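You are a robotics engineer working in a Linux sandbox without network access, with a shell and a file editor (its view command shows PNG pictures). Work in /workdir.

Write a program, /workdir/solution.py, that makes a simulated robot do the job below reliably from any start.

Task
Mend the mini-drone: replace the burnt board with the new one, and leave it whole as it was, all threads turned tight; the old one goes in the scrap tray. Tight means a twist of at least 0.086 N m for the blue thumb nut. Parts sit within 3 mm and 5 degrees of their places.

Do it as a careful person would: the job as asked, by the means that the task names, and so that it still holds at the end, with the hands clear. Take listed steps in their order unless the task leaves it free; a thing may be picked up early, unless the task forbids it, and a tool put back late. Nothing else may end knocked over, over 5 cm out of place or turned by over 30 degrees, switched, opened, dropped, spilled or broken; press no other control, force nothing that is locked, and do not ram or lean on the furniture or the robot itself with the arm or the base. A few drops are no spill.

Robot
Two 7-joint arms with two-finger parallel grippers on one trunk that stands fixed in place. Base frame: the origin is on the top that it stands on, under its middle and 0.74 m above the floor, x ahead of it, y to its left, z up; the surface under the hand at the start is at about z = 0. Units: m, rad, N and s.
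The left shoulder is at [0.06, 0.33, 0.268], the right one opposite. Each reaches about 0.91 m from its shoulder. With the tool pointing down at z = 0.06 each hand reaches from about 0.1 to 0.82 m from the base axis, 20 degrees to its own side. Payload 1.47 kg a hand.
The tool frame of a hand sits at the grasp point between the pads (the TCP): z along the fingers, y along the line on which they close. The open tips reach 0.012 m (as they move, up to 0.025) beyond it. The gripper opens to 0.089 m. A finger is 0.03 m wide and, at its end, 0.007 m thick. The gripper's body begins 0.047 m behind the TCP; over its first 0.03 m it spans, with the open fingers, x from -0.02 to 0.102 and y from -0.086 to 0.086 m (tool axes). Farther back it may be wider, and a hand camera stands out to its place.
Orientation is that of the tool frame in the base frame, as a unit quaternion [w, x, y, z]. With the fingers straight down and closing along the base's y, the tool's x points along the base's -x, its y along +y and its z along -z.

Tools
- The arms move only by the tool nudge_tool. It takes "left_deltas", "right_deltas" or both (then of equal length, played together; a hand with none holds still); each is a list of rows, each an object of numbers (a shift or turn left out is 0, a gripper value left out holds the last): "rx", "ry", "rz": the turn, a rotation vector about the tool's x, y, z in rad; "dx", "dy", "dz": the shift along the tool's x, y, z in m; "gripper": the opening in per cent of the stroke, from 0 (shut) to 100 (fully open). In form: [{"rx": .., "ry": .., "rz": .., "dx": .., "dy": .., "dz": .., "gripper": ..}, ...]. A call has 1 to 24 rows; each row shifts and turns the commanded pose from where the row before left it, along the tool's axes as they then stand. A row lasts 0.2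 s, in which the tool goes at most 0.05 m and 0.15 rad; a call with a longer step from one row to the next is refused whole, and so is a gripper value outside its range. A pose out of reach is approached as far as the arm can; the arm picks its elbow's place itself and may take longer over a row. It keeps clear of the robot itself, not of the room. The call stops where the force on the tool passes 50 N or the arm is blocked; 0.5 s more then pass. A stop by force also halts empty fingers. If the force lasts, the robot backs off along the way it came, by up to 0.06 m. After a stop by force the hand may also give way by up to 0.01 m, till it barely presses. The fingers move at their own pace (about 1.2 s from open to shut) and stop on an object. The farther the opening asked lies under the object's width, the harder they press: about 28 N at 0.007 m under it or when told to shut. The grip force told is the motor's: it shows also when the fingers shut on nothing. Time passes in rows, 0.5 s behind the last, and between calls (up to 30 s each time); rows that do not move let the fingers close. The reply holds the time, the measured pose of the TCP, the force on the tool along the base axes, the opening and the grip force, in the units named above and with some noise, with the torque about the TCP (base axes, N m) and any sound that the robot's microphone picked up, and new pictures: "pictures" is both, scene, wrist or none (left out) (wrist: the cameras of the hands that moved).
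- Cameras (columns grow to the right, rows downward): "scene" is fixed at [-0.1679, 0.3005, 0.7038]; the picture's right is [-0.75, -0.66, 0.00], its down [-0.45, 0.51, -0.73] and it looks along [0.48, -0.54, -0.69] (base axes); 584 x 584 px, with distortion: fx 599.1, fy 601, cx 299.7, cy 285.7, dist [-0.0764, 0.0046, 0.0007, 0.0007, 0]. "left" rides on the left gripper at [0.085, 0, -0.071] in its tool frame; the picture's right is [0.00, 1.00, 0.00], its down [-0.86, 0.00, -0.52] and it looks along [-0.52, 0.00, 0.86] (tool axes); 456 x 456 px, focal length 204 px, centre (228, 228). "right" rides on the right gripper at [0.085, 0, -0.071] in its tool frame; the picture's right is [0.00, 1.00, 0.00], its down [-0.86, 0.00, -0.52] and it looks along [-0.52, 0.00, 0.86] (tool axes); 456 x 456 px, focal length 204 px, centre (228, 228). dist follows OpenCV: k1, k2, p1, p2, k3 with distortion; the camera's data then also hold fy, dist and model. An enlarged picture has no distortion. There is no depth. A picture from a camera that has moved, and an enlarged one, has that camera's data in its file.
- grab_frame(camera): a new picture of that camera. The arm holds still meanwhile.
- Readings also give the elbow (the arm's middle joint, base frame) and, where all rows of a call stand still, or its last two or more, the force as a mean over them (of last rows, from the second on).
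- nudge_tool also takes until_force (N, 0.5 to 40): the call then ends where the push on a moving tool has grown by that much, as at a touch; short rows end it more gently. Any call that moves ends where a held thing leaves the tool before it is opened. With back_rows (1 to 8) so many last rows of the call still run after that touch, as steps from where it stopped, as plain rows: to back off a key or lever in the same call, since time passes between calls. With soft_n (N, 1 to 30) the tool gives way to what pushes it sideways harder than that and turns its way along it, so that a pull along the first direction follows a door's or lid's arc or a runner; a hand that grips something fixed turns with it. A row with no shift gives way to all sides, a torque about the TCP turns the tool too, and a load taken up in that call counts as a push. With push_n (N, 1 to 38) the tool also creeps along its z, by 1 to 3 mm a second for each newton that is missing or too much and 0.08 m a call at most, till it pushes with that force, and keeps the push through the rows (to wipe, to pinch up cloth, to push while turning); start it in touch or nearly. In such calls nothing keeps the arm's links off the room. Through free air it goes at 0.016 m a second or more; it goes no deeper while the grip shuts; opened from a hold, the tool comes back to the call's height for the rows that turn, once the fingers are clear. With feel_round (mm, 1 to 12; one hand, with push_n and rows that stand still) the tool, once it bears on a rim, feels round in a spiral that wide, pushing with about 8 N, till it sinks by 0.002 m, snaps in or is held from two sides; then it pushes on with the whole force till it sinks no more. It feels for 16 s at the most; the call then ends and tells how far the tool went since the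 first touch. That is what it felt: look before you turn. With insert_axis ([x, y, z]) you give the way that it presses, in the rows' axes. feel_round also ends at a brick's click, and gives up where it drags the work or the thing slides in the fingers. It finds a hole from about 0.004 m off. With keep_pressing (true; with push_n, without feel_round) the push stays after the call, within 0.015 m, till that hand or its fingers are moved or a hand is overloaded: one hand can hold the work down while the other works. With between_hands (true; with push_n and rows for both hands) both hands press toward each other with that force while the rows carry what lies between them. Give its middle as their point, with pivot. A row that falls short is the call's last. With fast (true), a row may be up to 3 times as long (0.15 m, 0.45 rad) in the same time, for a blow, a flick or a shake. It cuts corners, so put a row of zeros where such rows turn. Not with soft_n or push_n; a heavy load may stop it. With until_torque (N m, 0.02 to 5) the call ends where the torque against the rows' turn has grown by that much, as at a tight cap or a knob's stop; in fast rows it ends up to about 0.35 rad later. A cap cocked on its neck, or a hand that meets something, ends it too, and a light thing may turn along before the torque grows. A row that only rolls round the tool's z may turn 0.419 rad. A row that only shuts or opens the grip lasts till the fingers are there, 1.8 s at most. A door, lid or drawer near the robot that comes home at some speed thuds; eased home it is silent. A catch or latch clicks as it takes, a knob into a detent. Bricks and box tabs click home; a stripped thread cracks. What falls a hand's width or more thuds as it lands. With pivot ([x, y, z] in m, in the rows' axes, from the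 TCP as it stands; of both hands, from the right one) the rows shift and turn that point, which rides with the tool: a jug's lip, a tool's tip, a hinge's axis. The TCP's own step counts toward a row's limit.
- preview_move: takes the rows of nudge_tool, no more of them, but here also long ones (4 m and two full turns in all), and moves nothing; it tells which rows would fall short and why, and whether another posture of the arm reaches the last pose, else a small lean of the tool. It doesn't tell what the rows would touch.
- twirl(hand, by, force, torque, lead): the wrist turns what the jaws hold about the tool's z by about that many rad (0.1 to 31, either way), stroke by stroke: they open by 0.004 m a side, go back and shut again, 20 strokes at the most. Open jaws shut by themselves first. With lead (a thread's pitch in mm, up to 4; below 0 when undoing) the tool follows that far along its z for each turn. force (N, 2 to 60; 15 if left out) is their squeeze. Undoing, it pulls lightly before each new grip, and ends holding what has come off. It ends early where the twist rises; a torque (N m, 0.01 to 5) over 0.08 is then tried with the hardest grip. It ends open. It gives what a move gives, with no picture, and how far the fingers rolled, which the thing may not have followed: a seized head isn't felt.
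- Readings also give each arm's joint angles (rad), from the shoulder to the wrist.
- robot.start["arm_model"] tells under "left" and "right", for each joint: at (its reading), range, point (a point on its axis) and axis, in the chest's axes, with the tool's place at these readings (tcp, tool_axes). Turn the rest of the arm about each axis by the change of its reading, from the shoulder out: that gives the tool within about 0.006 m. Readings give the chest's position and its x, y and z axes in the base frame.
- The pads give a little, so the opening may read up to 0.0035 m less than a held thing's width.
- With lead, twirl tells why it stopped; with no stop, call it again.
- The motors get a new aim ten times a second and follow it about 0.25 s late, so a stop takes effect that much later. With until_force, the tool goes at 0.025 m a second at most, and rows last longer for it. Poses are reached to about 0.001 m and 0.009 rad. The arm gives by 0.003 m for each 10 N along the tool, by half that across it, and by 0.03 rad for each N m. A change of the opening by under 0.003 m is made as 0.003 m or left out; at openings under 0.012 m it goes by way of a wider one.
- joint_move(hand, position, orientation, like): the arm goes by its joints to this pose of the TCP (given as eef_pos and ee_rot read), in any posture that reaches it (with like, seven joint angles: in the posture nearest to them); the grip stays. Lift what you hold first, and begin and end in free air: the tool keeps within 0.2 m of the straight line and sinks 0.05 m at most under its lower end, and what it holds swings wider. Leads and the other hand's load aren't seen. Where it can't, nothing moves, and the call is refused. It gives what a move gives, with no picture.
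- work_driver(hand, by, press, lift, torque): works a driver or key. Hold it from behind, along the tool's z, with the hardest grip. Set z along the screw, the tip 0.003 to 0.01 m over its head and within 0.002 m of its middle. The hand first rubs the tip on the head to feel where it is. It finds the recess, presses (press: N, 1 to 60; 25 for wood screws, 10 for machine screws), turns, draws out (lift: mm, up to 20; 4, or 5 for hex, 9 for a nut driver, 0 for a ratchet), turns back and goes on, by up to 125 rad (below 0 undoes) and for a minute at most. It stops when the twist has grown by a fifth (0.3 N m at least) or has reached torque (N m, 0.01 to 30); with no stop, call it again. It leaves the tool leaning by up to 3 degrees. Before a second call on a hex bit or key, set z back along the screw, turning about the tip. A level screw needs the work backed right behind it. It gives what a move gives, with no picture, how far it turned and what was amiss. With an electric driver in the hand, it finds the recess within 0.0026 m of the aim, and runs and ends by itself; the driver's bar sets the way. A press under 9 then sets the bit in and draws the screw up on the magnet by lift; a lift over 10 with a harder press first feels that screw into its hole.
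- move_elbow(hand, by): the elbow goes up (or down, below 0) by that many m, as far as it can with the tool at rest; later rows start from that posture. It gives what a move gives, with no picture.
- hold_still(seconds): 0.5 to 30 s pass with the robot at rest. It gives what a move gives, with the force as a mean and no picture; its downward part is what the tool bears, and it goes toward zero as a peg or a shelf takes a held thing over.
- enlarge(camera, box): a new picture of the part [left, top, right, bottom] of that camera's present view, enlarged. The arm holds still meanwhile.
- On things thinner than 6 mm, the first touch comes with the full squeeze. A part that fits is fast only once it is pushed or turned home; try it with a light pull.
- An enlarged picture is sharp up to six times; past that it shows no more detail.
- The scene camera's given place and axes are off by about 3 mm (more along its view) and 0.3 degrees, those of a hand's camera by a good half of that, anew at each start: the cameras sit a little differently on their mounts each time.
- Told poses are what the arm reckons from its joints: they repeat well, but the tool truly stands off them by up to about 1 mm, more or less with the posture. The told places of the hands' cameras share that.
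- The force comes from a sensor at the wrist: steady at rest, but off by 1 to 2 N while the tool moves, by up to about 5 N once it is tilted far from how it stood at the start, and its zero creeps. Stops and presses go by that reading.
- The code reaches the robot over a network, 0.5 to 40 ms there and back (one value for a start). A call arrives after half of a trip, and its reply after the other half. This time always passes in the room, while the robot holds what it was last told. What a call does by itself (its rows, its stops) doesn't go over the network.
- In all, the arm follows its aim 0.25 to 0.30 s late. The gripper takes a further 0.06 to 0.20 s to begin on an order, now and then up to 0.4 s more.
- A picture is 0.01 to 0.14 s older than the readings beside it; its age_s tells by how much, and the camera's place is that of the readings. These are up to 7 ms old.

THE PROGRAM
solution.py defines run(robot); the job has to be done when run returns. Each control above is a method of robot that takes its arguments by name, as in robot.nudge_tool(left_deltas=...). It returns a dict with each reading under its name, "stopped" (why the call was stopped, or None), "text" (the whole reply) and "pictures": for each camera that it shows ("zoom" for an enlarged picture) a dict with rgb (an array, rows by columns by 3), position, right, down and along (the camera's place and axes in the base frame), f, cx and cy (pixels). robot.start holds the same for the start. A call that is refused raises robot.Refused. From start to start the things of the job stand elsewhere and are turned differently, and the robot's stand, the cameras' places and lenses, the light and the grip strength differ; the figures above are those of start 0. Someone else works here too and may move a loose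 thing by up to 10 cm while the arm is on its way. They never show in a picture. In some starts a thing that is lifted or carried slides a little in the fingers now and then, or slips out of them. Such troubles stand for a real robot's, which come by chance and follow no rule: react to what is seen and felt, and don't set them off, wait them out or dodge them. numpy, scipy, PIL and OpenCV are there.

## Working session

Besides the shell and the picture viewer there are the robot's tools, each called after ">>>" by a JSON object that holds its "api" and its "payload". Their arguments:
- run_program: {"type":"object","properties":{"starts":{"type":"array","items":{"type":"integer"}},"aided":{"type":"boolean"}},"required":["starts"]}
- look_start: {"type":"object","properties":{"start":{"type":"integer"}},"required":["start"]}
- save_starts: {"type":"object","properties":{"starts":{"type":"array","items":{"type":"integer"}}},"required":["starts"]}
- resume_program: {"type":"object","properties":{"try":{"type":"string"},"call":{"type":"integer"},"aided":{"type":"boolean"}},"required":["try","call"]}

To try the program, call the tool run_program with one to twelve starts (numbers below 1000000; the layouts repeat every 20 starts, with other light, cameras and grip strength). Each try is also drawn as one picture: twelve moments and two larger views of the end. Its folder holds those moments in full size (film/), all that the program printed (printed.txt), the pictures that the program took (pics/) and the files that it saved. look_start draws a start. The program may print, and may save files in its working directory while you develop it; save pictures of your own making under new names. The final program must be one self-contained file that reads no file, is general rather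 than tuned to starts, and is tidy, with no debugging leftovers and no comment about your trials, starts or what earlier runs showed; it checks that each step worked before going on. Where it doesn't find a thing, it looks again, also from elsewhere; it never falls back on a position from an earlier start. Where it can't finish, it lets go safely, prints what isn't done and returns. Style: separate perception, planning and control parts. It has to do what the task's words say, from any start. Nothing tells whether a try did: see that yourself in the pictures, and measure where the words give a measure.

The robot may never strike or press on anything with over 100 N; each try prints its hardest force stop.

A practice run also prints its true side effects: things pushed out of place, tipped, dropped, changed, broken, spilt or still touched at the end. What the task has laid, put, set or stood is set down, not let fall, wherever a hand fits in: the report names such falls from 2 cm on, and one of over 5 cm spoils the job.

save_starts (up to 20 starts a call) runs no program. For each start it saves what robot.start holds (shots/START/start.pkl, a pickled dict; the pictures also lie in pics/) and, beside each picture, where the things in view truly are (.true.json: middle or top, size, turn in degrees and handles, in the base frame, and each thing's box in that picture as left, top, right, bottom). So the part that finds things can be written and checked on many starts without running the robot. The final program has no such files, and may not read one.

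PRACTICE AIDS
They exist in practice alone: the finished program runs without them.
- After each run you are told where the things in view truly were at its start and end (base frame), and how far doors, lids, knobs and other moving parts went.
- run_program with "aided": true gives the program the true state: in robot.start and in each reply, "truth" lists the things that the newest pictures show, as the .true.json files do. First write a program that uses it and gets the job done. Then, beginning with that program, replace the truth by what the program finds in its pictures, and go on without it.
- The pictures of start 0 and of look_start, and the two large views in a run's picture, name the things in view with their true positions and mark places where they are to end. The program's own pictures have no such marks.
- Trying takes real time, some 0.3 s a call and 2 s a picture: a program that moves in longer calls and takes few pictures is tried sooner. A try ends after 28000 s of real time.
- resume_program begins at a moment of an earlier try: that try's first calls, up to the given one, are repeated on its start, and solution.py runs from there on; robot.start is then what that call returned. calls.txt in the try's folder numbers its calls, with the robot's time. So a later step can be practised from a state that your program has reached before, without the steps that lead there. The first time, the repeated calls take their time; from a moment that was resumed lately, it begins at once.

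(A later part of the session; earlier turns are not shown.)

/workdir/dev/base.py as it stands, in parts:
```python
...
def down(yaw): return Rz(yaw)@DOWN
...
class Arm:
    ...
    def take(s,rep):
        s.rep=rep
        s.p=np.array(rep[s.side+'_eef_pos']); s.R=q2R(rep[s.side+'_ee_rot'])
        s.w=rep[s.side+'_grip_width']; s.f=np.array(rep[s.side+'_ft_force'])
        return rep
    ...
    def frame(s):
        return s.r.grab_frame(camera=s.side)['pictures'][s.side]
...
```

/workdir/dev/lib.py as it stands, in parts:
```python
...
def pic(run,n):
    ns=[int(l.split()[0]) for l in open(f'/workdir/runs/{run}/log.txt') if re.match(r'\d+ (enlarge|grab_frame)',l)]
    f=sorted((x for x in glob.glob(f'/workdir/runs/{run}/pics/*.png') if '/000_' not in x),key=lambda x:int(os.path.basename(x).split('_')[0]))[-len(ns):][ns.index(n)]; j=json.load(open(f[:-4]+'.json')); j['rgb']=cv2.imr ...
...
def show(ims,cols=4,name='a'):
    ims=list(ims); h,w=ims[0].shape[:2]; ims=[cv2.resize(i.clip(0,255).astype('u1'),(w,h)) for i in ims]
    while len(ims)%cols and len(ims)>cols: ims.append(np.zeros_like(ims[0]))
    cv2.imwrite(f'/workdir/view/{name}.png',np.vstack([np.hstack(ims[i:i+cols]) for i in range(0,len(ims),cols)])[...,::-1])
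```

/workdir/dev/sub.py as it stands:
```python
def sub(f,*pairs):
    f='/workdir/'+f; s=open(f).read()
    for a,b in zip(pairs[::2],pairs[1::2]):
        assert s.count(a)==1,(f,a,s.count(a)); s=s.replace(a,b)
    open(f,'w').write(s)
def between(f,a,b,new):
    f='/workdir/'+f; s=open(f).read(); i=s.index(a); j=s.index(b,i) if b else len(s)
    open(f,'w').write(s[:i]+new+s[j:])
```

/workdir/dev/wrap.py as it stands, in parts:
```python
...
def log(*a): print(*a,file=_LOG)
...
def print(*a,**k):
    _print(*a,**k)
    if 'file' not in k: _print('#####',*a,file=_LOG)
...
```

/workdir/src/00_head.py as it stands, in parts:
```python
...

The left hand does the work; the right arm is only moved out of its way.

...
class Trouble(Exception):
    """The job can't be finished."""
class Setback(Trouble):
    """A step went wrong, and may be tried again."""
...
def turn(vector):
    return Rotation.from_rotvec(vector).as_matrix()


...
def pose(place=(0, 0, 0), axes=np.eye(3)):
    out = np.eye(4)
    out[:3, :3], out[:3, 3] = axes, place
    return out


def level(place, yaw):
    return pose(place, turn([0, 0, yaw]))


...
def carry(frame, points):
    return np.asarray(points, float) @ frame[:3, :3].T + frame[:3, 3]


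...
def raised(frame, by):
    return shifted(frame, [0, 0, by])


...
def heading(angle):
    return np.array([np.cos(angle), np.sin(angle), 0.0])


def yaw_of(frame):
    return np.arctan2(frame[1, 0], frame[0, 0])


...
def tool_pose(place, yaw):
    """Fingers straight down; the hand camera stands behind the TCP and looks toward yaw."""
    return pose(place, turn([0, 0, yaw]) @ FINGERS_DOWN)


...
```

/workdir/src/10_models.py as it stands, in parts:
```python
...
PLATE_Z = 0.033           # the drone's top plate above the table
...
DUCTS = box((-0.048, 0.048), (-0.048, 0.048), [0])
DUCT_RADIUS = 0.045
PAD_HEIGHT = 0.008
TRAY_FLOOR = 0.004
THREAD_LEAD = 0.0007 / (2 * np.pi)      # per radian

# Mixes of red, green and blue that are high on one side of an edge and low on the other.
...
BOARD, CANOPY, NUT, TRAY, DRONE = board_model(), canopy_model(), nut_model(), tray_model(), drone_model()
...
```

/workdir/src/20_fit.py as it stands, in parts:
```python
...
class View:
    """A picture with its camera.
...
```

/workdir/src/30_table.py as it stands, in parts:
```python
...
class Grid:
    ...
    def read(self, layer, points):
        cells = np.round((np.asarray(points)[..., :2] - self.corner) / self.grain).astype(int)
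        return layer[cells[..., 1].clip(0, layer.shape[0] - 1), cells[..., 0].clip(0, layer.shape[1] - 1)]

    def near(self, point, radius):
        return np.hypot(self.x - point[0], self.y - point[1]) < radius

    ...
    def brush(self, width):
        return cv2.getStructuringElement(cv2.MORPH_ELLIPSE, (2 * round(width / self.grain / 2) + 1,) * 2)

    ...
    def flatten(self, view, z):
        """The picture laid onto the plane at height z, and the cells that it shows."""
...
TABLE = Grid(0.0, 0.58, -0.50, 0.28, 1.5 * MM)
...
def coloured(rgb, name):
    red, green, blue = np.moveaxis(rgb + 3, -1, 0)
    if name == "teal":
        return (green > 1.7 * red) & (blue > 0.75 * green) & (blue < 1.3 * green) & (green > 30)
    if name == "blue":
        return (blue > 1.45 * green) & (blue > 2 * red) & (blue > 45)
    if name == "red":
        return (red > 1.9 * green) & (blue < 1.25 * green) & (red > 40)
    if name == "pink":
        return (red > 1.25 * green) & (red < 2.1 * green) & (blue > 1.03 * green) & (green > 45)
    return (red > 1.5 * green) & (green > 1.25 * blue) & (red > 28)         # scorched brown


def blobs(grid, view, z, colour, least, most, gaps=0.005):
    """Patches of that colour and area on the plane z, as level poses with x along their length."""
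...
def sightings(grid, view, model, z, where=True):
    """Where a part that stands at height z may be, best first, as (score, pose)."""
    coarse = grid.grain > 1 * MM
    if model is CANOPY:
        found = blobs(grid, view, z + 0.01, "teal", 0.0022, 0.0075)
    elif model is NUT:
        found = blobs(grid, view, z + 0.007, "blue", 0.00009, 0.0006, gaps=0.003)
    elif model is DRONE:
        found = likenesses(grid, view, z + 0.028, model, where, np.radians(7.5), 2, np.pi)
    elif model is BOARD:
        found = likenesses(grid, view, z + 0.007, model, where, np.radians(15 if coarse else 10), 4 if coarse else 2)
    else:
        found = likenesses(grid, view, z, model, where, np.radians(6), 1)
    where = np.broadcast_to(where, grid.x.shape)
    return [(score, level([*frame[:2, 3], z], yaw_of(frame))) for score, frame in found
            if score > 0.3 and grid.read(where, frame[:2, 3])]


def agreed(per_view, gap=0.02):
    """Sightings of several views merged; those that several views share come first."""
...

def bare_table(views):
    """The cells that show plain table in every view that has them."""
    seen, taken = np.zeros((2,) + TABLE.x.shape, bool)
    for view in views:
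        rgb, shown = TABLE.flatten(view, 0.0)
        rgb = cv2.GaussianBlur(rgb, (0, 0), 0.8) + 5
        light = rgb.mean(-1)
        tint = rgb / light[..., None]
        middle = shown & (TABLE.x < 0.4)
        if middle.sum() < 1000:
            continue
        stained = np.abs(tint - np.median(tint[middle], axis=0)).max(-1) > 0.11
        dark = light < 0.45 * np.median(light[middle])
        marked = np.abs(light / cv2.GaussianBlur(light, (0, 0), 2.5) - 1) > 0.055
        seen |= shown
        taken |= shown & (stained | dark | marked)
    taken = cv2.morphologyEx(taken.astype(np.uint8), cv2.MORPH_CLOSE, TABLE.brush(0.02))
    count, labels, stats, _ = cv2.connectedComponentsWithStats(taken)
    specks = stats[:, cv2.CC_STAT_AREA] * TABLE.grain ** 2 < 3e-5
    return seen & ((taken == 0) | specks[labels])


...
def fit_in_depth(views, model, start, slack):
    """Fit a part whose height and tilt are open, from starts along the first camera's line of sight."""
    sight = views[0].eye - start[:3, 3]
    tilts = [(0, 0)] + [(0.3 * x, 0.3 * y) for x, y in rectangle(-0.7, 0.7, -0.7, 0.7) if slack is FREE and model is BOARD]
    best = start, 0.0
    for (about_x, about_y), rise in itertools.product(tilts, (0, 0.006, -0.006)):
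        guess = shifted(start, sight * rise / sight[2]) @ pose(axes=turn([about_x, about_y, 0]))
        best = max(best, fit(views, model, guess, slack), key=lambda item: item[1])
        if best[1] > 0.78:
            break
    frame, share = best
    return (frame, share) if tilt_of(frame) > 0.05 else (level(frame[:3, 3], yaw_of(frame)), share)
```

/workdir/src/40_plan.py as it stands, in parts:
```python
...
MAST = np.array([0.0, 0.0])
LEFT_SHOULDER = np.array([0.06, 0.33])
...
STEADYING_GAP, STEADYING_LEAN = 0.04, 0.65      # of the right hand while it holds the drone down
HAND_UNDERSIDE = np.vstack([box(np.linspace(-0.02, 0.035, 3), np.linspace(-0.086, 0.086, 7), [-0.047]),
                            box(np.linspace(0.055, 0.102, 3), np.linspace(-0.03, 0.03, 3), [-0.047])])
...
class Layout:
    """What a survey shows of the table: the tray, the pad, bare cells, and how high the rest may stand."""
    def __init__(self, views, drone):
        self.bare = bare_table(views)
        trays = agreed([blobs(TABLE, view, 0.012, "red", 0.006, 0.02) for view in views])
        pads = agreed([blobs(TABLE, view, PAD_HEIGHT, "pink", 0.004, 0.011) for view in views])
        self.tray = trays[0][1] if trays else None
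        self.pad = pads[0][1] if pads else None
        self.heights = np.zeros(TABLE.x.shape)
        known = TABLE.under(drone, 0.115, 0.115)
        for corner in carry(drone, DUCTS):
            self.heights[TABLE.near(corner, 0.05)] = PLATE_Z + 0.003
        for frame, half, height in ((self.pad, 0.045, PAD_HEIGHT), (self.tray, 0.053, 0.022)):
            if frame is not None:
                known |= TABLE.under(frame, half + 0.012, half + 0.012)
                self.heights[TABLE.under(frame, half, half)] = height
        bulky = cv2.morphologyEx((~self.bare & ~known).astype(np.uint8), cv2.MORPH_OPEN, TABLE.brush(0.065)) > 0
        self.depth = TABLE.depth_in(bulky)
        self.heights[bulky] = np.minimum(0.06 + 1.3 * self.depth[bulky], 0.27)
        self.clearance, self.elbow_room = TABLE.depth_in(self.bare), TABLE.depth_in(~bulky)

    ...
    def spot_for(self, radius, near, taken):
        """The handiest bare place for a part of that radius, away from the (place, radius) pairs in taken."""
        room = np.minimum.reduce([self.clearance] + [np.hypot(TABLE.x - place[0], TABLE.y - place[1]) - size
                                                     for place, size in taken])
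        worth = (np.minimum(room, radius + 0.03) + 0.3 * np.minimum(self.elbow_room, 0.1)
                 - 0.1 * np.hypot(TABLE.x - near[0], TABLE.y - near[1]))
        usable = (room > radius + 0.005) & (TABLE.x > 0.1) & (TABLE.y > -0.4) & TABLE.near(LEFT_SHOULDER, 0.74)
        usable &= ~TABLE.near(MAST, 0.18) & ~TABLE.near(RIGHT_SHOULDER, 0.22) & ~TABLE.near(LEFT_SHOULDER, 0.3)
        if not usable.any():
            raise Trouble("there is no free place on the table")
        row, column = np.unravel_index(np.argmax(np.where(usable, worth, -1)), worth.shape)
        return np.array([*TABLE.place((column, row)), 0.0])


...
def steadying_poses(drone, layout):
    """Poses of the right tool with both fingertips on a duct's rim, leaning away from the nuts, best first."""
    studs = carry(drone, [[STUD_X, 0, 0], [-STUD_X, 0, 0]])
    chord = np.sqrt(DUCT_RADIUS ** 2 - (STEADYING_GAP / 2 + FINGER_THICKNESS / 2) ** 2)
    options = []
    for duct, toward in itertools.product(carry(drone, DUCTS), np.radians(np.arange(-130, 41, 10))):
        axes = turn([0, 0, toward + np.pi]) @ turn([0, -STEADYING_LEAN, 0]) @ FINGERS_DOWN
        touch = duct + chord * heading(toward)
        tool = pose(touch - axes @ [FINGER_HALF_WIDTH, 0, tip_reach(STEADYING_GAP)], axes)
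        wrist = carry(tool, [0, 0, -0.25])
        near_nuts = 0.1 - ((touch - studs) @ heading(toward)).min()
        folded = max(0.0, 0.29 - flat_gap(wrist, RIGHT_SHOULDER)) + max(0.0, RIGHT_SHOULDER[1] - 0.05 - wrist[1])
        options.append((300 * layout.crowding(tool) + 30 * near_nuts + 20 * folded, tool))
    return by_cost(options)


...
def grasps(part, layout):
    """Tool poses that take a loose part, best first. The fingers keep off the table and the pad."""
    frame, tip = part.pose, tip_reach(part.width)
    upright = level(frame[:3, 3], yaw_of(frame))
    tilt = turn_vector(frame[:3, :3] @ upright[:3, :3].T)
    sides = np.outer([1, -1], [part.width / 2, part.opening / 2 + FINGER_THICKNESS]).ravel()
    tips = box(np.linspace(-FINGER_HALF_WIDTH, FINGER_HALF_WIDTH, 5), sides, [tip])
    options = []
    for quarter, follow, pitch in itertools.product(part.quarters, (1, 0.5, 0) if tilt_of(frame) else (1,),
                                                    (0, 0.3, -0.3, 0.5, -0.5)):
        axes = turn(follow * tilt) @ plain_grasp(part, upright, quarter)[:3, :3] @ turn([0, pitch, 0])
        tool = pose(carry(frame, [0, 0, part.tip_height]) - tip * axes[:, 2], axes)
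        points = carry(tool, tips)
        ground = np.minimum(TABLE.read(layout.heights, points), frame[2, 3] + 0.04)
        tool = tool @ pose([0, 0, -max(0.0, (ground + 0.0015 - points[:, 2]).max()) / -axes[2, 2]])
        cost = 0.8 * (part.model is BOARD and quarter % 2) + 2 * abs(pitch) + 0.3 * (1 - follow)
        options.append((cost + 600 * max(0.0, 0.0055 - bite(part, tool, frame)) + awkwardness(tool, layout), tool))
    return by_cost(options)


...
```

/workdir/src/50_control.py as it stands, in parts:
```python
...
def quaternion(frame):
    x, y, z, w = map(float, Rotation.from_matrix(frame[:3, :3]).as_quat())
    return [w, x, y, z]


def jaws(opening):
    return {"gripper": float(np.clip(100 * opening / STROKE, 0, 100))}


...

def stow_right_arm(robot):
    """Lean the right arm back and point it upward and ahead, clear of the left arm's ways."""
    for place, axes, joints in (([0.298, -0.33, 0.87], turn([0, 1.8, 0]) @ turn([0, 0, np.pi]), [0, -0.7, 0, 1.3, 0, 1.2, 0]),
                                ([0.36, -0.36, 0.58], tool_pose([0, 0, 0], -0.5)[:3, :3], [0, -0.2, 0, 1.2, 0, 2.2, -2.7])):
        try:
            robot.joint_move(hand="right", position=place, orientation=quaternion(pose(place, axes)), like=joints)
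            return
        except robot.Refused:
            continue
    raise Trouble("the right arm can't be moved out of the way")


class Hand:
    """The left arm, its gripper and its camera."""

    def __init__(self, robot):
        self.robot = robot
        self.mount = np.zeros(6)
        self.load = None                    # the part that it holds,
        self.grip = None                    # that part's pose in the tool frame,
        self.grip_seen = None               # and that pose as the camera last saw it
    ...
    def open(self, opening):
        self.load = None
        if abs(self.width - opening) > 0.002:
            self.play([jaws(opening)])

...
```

View /workdir/view/a.png

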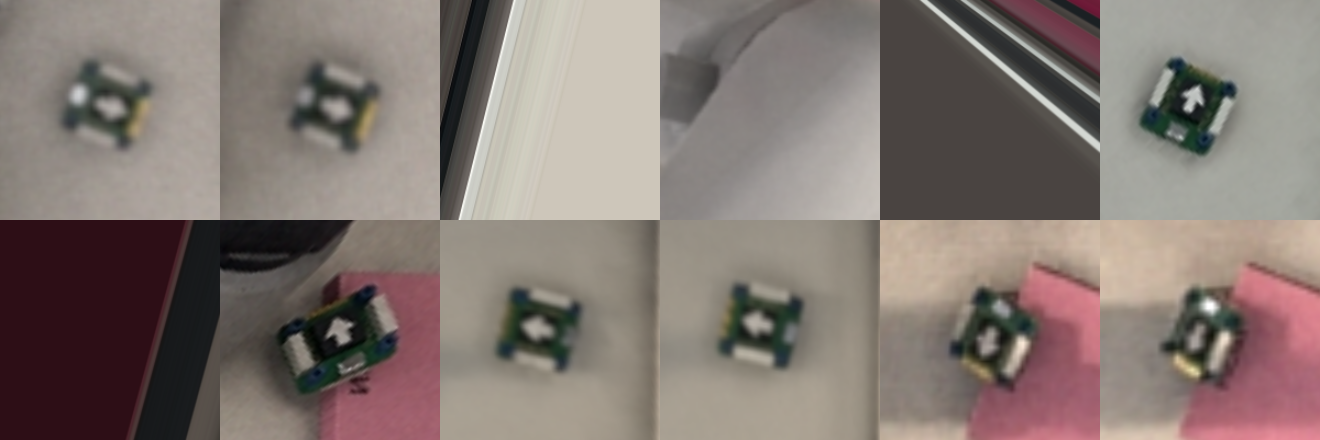

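```bash
cd /workdir; cat > dev/ed.py <<'E'
exec(open('dev/sub.py').read())
sub('src/00_head.py','The left hand does the work; the right arm is only moved out of its way.',
    'The left hand does the work; the right one holds the drone down while the nuts are screwed on.')
sub('src/10_models.py','DUCT_RADIUS = 0.045\n','DUCT_RADIUS, DUCT_HEIGHT = 0.045, 0.030\n',
 'THREAD_LEAD = 0.0007 / (2 * np.pi)      # per radian\n',
 'PITCH = 0.0007\nTHREAD_LEAD = PITCH / (2 * np.pi)       # per radian\nTHREAD_LENGTH = 0.004     # a loose nut rests this far above its seat\n')
sub('src/30_table.py',
'''    if name == "red":''','''    if name == "green":
        return (green > 1.35 * red) & (green > 1.15 * blue) & (green > 20)
    if name == "red":''',
'''15 if coarse else 10), 4 if coarse else 2)
''','''15 if coarse else 10), 4 if coarse else 2)
        if coarse:
            found += blobs(grid, view, z + 0.005, "green", 0.00025, 0.0025, gaps=0.015)
''',
'''def bare_table(views):
    """The cells that show plain table in every view that has them."""''','''def regions_with(mask, seeds):
    """The connected regions of the mask that hold any of the seed cells."""
    labels = cv2.connectedComponents(mask.astype(np.uint8))[1]
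    return mask & np.isin(labels, labels[seeds & mask])


def bare_table(views, drone):
    """The cells that show plain table in every view that has them; blank paper farther off is left out."""''',
'''    return seen & ((taken == 0) | specks[labels])
''','''    plain = (seen & ((taken == 0) | specks[labels])).astype(np.uint8)
    plain[[0, -1]] = plain[:, [0, -1]] = 0
    return regions_with(cv2.morphologyEx(plain, cv2.MORPH_OPEN, TABLE.brush(0.02)) > 0, TABLE.x < drone[0, 3] + 0.1)
''',
'''        if best[1] > 0.78:
            break''','''        if not 0.12 < best[1] < 0.72:
            break''')
sub('src/40_plan.py','bare_table(views)','bare_table(views, drone)',
'TABLE.near(corner, 0.05)] = PLATE_Z + 0.003','TABLE.near(corner, 0.05)] = PLATE_Z',
'''        self.heights[bulky] = np.minimum(0.06 + 1.3 * self.depth[bulky], 0.27)
''','''        leaning = regions_with(bulky, (TABLE.x > TABLE.x.max() - 0.01) & (np.abs(TABLE.y - drone[1, 3]) < 0.1))
        slope = np.maximum(self.depth, np.cumsum(leaning, axis=1) * TABLE.grain)      # the leaflet rises from its foot
        self.heights[bulky] = np.minimum(0.06 + 1.3 * slope[bulky], 0.27)
''',
'''        worth = (np.minimum(room, radius + 0.03) + 0.3 * np.minimum(self.elbow_room, 0.1)
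                 - 0.1 * np.hypot(TABLE.x - near[0], TABLE.y - near[1]))
        usable = (room > radius + 0.005) & (TABLE.x > 0.1) & (TABLE.y > -0.4) & TABLE.near(LEFT_SHOULDER, 0.74)
''','''        worth = (np.minimum(room, radius + 0.02) + 0.3 * np.minimum(self.elbow_room, 0.08)
                 - 0.2 * np.hypot(TABLE.x - near[0], TABLE.y - near[1]))
        usable = (room > radius) & (TABLE.x > 0.1) & (TABLE.y > -0.4) & TABLE.near(LEFT_SHOULDER, 0.74)
''',
'''        touch = duct + chord * heading(toward)
''','''        touch = np.array([*duct[:2], DUCT_HEIGHT]) + chord * heading(toward)
''',
'''        ground = np.minimum(TABLE.read(layout.heights, points), frame[2, 3] + 0.04)
''','''        ground = TABLE.read(layout.heights, points) * (TABLE.read(layout.depth, points) == 0)
''')
between('src/50_control.py','def stow_right_arm','class Hand:','''class Helper:
    """The right arm. It keeps out of the way, except while it holds the drone down."""

    RESTS = ((pose([0.298, -0.33, 0.87], turn([0, 1.8, 0]) @ turn([0, 0, np.pi])), [0, -0.7, 0, 1.3, 0, 1.2, 0]),
             (tool_pose([0.36, -0.36, 0.58], -0.5), [0, -0.2, 0, 1.2, 0, 2.2, -2.7]))
    AT_WORK = [0.1, -0.3, 0, 2.5, 0.5, 1.3, 0.7]
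    HOVER = 0.12

    def __init__(self, robot):
        self.robot = robot
        self.tool = None                    # its pose on the drone, while it is at work there
        self.height = 0.0
        self.stowed = False

    def swing(self, frame, joints):
        """Move by the joints; tells whether the arm could."""
        try:
            self.robot.joint_move(hand="right", position=frame[:3, 3].tolist(), orientation=quaternion(frame), like=joints)
        except self.robot.Refused:
            return False
        return True

    def sink(self, by, stride, first=(), **options):
        """Go straight down, or up; gives why the move was stopped, if it was."""
        count = int(abs(by) / stride) + 1
        row = dict(zip(("dx", "dy", "dz"), (-self.tool[2, :3] * by / count).tolist()))
        reply = self.robot.nudge_tool(right_deltas=[*first, *[row] * count], **options)
        self.height = reply["right_eef_pos"][2] - self.tool[2, 3]
        return reply["stopped"]

    def hold_down(self, poses):
        """Press on the drone, at the first of the poses that the arm can take."""
        self.stowed = False
        self.tool = next((tool for tool in poses if self.swing(raised(tool, self.HOVER), self.AT_WORK)), None)
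        if self.tool is None:
            raise Setback("the right hand can't reach the drone")
        self.sink(self.HOVER - 0.025, 0.02, first=[jaws(STEADYING_GAP)], until_force=8)
        if not self.sink(self.height + 0.006, 0.0015, until_force=3) or abs(self.height) > 0.005:
            raise Setback("the right hand didn't meet the drone's rim")
        reply = self.robot.nudge_tool(right_deltas=[{}] * 6, push_n=10, keep_pressing=True,
                                      insert_axis=(-self.tool[2, :3]).tolist())
        if reply["right_eef_pos"][2] < self.tool[2, 3] - 0.006:
            raise Setback("the right hand slid off the drone's rim")

    def stow(self):
        """Lift the hand off, and point the arm upward, clear of the left arm's ways."""
        if self.tool is not None:
            self.sink(self.height - self.HOVER, 0.02)
            self.tool = None
        self.stowed = self.stowed or any(self.swing(frame, joints) for frame, joints in self.RESTS)
        if not self.stowed:
            raise Trouble("the right arm can't be moved out of the way")


''')
E
python3 dev/ed.py
cat > dev/v.py <<'E'
exec(open('dev/lib.py').read())
TB={0:(0.353,-0.087),1:(0.264,0.024),2:(0.176,-0.166),4:(0.074,0.039),5:(0.46,-0.166),9:(0.249,-0.001)}
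ims=[]
for run in ('010_start0','010_start1','011_start2','011_start4','011_start5','011_start9'):
    s=int(run.split('start')[1])
    ns=[int(l.split()[0]) for l in open(f'runs/{run}/log.txt') if re.match(r'\d+ grab_frame',l)]
    views=[View(pic(run,n)) for n in ns[1:3]]
    fr=agreed([sightings(TABLE,v,DRONE,0.0,~TABLE.near(MAST,0.12)) for v in views])[0][1]
    L=Layout(views,level(fr[:3,3],yaw_of(fr)))
    S=agreed([sightings(TABLE,v,BOARD,0.002,L.depth<0.02) for v in views])
    print(s,TB[s],[(round(float(a),2),(f[:2,3]*1e3).round().astype(int).tolist()) for a,f in S[:4]])
    b=TABLE.flatten(views[1],0)[0]; c=np.dstack([L.bare*120,L.heights*900,L.depth*0])+0.3*b
    taken=[(fr[:2,3],0.125)]
    for r in (0.028,0.028,0.053):
        p=L.spot_for(r,fr[:2,3],taken); taken.append((p,0.02)); cv2.circle(c,tuple(((p[:2]-TABLE.corner)/TABLE.grain).astype(int)),int(r/TABLE.grain),(255,255,0),2)
    t=steadying_poses(level([*fr[:2,3],PLATE_Z],yaw_of(fr)),L)[0]
    for p in carry(t,HAND_UNDERSIDE): cv2.circle(c,tuple(((p[:2]-TABLE.corner)/TABLE.grain).astype(int)),2,(0,200,255),-1)
    ims+=[c[::-1]]
show([np.transpose(i,(1,0,2))[::-1] for i in ims],3)
E
python3 dev/v.py
```

```text
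0 (0.353, -0.087) [(1.56, [354, -89]), (0.79, [200, -162]), (0.41, [248, -95]), (0.4, [136, -137])]
1 (0.264, 0.024) [(2.95, [264, 24]), (0.49, [231, -176]), (0.43, [105, -219]), (0.43, [314, 192])]
2 (0.176, -0.166) [(2.48, [174, -161]), (0.43, [300, -113]), (0.41, [488, -215]), (0.41, [520, 93])]
4 (0.074, 0.039) [(0.85, [232, -156]), (0.46, [70, 43]), (0.43, [190, -93]), (0.43, [170, -205])]
5 (0.46, -0.166) [(1.71, [456, -168]), (0.43, [562, 47]), (0.41, [220, -111]), (0.41, [192, -209])]
9 (0.249, -0.001) [(1.27, [249, 3]), (0.43, [249, -148]), (0.43, [148, -179]), (0.42, [303, -120])]
```

View /workdir/view/a.png

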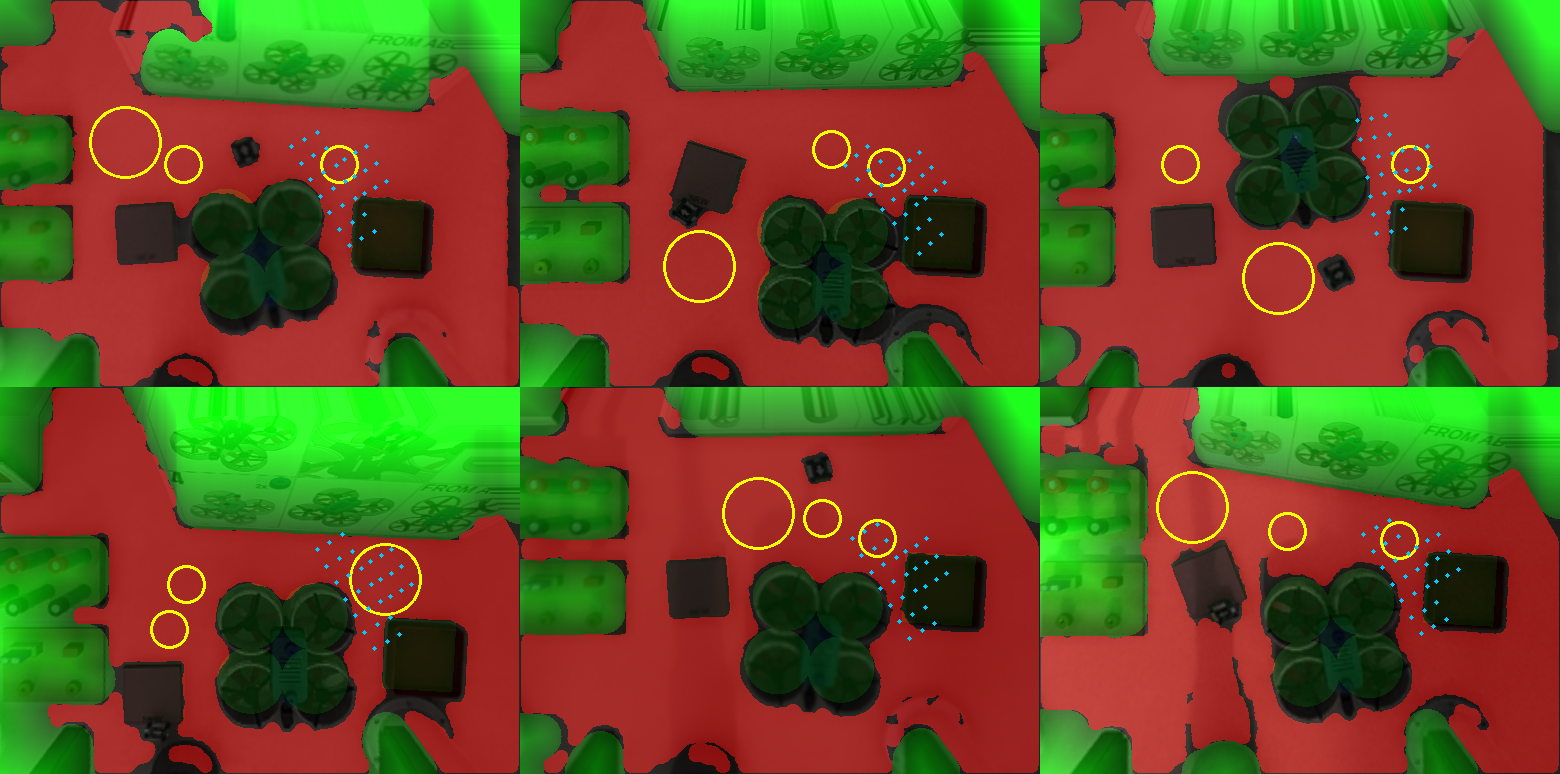

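```bash
cd /workdir && wc -l src/*.py && cat src/00_head.py src/10_models.py
```

```text
  103 src/00_head.py
  181 src/10_models.py
  133 src/20_fit.py
  206 src/30_table.py
  210 src/40_plan.py
  177 src/50_control.py
  389 src/60_job.py
 1399 total
"""Mend the mini-drone: swap its burnt board for the new one and close it up again.

The left hand does the work; the right one holds the drone down while the nuts are screwed on.

Parts of this file:
  geometry    rigid poses as 4 x 4 matrices
  models      shapes and sizes of the parts
  perception  colour maps of the table, and edge fits of the models in close pictures
  planning    arm postures, free places on the table and grasps
  control     guarded moves, grips and screwing strokes
  job         the steps of the repair, each one checked before the next
"""
import itertools
import re

import cv2
import numpy as np
from scipy.spatial.transform import Rotation

MM = 1e-3


class Trouble(Exception):
    """The job can't be finished."""


class Setback(Trouble):
    """A step went wrong, and may be tried again."""


# ======================================================================================
# Geometry
# ======================================================================================

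def turn(vector):
    return Rotation.from_rotvec(vector).as_matrix()


def turn_vector(matrix):
    return Rotation.from_matrix(matrix[:3, :3]).as_rotvec()


def pose(place=(0, 0, 0), axes=np.eye(3)):
    out = np.eye(4)
    out[:3, :3], out[:3, 3] = axes, place
    return out


def level(place, yaw):
    return pose(place, turn([0, 0, yaw]))


def inverse(frame):
    return np.linalg.inv(frame)


def carry(frame, points):
    return np.asarray(points, float) @ frame[:3, :3].T + frame[:3, 3]


def shifted(frame, by):
    return pose(frame[:3, 3] + by, frame[:3, :3])


def raised(frame, by):
    return shifted(frame, [0, 0, by])


def box(x_range, y_range, z_range):
    return np.array(list(itertools.product(x_range, y_range, z_range)))


def wrap(angle):
    return (angle + np.pi) % (2 * np.pi) - np.pi


def heading(angle):
    return np.array([np.cos(angle), np.sin(angle), 0.0])


def yaw_of(frame):
    return np.arctan2(frame[1, 0], frame[0, 0])


def tilt_of(frame):
    return np.arccos(np.clip(frame[2, 2], -1, 1))


def flat_gap(a, b):
    return float(np.hypot(a[0] - b[0], a[1] - b[1]))


FINGERS_DOWN = np.diag([-1.0, 1.0, -1.0])


def tool_pose(place, yaw):
    """Fingers straight down; the hand camera stands behind the TCP and looks toward yaw."""
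    return pose(place, turn([0, 0, yaw]) @ FINGERS_DOWN)


def tool_yaw(frame):
    return np.arctan2(-frame[0, 1], frame[1, 1])


# ======================================================================================
# Models (millimetres; origin in the middle of the underside, x toward the drone's nose)
# ======================================================================================

PLATE_Z = 0.033           # the drone's top plate above the table
STUD_X = 0.031            # the two studs, from the drone's middle
STUD_HEIGHT = 0.028
DUCTS = box((-0.048, 0.048), (-0.048, 0.048), [0])
DUCT_RADIUS, DUCT_HEIGHT = 0.045, 0.030
PAD_HEIGHT = 0.008
TRAY_FLOOR = 0.004
PITCH = 0.0007
THREAD_LEAD = PITCH / (2 * np.pi)       # per radian
THREAD_LENGTH = 0.004     # a loose nut rests this far above its seat

# Mixes of red, green and blue that are high on one side of an edge and low on the other.
LIGHT, TEAL, BLUE, GOLD, RED = range(5)
MIXES = np.array([[0.33, 0.34, 0.33], [-1.0, 1.4, -0.4], [0.0, -1.0, 1.0], [0.7, 0.3, -0.6], [1.0, -0.6, -0.4]],
                 np.float32)


def rectangle(x0, x1, y0, y1):
    return np.array([[x0, y0], [x1, y0], [x1, y1], [x0, y1]], float)


def disc(x, y, radius, corners=24):
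    angle = np.arange(corners) * 2 * np.pi / corners
    return np.c_[x + radius * np.cos(angle), y + radius * np.sin(angle)]


def rounded(half_x, half_y, radius):
    arcs = []
    for quarter, (sx, sy) in enumerate([(1, 1), (-1, 1), (-1, -1), (1, -1)]):
        angle = (quarter + np.linspace(0, 1, 7)) * np.pi / 2
        arcs.append(np.c_[sx * (half_x - radius) + radius * np.cos(angle),
                          sy * (half_y - radius) + radius * np.sin(angle)])
    return np.vstack(arcs)


def arrow(tail, neck, tip, shaft, head):
    return np.array([[tail, -shaft], [neck, -shaft], [neck, -head], [tip, 0],
                     [neck, head], [neck, shaft], [tail, shaft]], float)


class Model:
    """The edges of a part that a camera can find, and a plain painting of it from above.

    Each edge sample has a place, a tangent with the higher value of its colour mix on the
    left, and may be seen only from eyes that face (+1) or don't face (-1) its wall.
    """

    def __init__(self, name, size):
        self.name, self.size = name, np.array(size) * MM
        self.samples, self.posts, self.paints = [], [], []

    def edge(self, outline, z, mix, step=1.5, hole=False, facing=0):
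        for a, b in zip(outline, np.roll(outline, -1, axis=0)):
            length = np.linalg.norm(b - a)
            count = max(1, int(length / step + 0.01))
            along = (b - a) / length
            for point in a + np.outer((np.arange(count) + 0.5) / count, b - a):
                self.samples.append([*(point * MM), z * MM, *(-along if hole else along), 0, mix, facing])

    def wall(self, outline, bottom, top, mix, step=1.5):
        """The silhouette of an upright prism."""
        self.edge(outline, top, mix, step, facing=-1)
        self.edge(outline, bottom, mix, step, facing=1)

    def post(self, x, y, radius, bottom, top, mix):
        """The two sides of an upright cylinder."""
        self.posts.append((np.array([x, y]) * MM, radius * MM, np.arange(bottom, top, 1.0) * MM, mix))

    def paint(self, outline, colour):
        self.paints.append((outline * MM, colour))

    def edges_from(self, eye):
        """Places, tangents and mixes of the edges that an eye (in the part's frame) sees."""
        rows = np.array(self.samples).reshape(-1, 8)
        sight = eye - rows[:, :3]
        faces = (rows[:, 4] * sight[:, 0] - rows[:, 3] * sight[:, 1]) / np.linalg.norm(sight, axis=1)
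        rows = [rows[(rows[:, 7] == 0) | (rows[:, 7] * faces > 0.03)]]
        for middle, radius, heights, mix in self.posts:
            toward = eye[:2] - middle
            if np.linalg.norm(toward) > 0.25 * eye[2]:
                side = np.array([-toward[1], toward[0]]) / np.linalg.norm(toward)
                rows += [[[*(middle + sign * radius * side), z, 0, 0, sign, mix, 0] for z in heights]
                         for sign in (1, -1)]
        rows = np.vstack(rows)
        return rows[:, :3], rows[:, 3:6], rows[:, 6].astype(int)

    def picture(self, yaw, grain):
        """The painting turned by yaw, at grain metres a pixel, and its mask."""
        fine = 4
        half = int(max(np.linalg.norm(outline, axis=1).max() for outline, _ in self.paints) / grain) + 1
        canvas = np.zeros(((2 * half + 1) * fine,) * 2 + (4,), np.uint8)
        for outline, colour in self.paints:
            points = (outline @ turn([0, 0, yaw])[:2, :2].T / grain + half + 0.5) * fine - 0.5
            cv2.fillPoly(canvas, [np.round(points).astype(np.int32)], (*colour, 255))
        canvas = cv2.resize(canvas, (2 * half + 1,) * 2, interpolation=cv2.INTER_AREA).astype(np.float32)
        return canvas[..., :3], (canvas[..., 3] > 250).astype(np.float32)


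def board_model():
    board = Model("board", (34, 34, 9))
    board.paint(rounded(17, 17, 3.5), (25, 70, 45))
    board.paint(rectangle(-6.5, 10.5, -7.5, 7.5), (30, 30, 36))
    board.paint(rectangle(-17, -11.2, -4.3, 4.3), (130, 130, 130))
    board.paint(rectangle(14.6, 17, -8.5, 8.5), (140, 125, 50))
    mark = arrow(-4.63, 1.2, 8.72, 2.08, 5.77)
    board.paint(mark, (195, 190, 180))
    board.edge(mark, 7.9, LIGHT, step=0.8)
    for side in (1, -1):
        socket = rectangle(-8.82, 8.82, *sorted((side * 12.8, side * 17.28)))
        board.paint(socket, (185, 180, 165))
        board.wall(socket, 4.8, 8.7, LIGHT)
        for end in (1, -1):
            board.paint(disc(end * 12.75, side * 12.75, 3), (25, 55, 95))
            board.edge(disc(end * 12.75, side * 12.75, 3, 16), 8.8, BLUE, facing=-1)
            board.edge(disc(end * 12.75, side * 12.75, 1.42, 10), 8.8, BLUE, hole=True)
    for y in np.arange(-4, 5) * 1.98:
        board.edge(rectangle(14.77, 17.19, y - 0.66, y + 0.66), 4.8, GOLD, step=2)
    return board


def canopy_model():
    canopy = Model("canopy", (84, 45, 20))
    canopy.wall(rounded(42.08, 22.55, 9), 0, 20, TEAL, step=3)
    for x in np.arange(-15, 16, 6):
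        canopy.edge(rectangle(x - 1.2, x + 1.2, -14, 14), 20, TEAL, step=3, hole=True)
    return canopy


def nut_model():
    nut = Model("thumb nut", (16, 16, 12))
    nut.wall(disc(0, 0, 8.06, 48), 3.9, 11.35, BLUE)
    nut.post(0, 0, 8.06, 4.5, 11, BLUE)
    nut.edge(disc(0, 0, 2.65, 12), 12, LIGHT, hole=True)
    return nut


def tray_model():
    tray = Model("tray", (100, 100, 22))
    tray.wall(rounded(49.5, 49.5, 8), 0, 22, RED, step=4)
    return tray


def plate_model(bare):
    """The drone's top plate with its studs; the arrow on it shows only while it is bare."""
    plate = Model("plate", (91, 48, 28))
    plate.edge(rounded(45.3, 24, 9), 0, LIGHT, step=3, hole=True, facing=-1)
    for end in (1, -1):
        plate.post(end * 31, 0, 2.14, 3, 25, LIGHT)
        plate.wall(disc(end * 31, 0, 2.1, 20), 0, 27, LIGHT)
    if bare:
        mark = arrow(-8.24, -1.02, 8.36, 2.61, 7.2)
        plate.paint(rectangle(-20, 20, -20, 20), (40, 42, 50))
        plate.paint(mark, (220, 220, 220))
        plate.edge(mark, 0.35, LIGHT, step=0.8)
    return plate


def drone_model():
    """The ducted frame as it looks from above, with or without what sits on its plate."""
    drone = Model("drone", (190, 190, 33))
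    drone.paint(disc(0, 0, 70), (110, 105, 100))
    for x, y in rectangle(-48, 48, -48, 48):
        drone.paint(disc(x, y, 52), (150, 145, 135))
    drone.paint(rectangle(-8, 8, -55, 55), (55, 55, 58))
    for x, y in rectangle(-48, 48, -48, 48):
        drone.paint(disc(x, y, 47), (175, 172, 168))
        drone.paint(disc(x, y, 43), (105, 92, 90))
        drone.paint(disc(x, y, 32), (95, 58, 68))
        drone.paint(disc(x, y, 12), (28, 28, 32))
    drone.paint(rounded(45, 24, 9), (32, 48, 52))
    return drone


BOARD, CANOPY, NUT, TRAY, DRONE = board_model(), canopy_model(), nut_model(), tray_model(), drone_model()
PLATE, BARE_PLATE = plate_model(bare=False), plate_model(bare=True)
```

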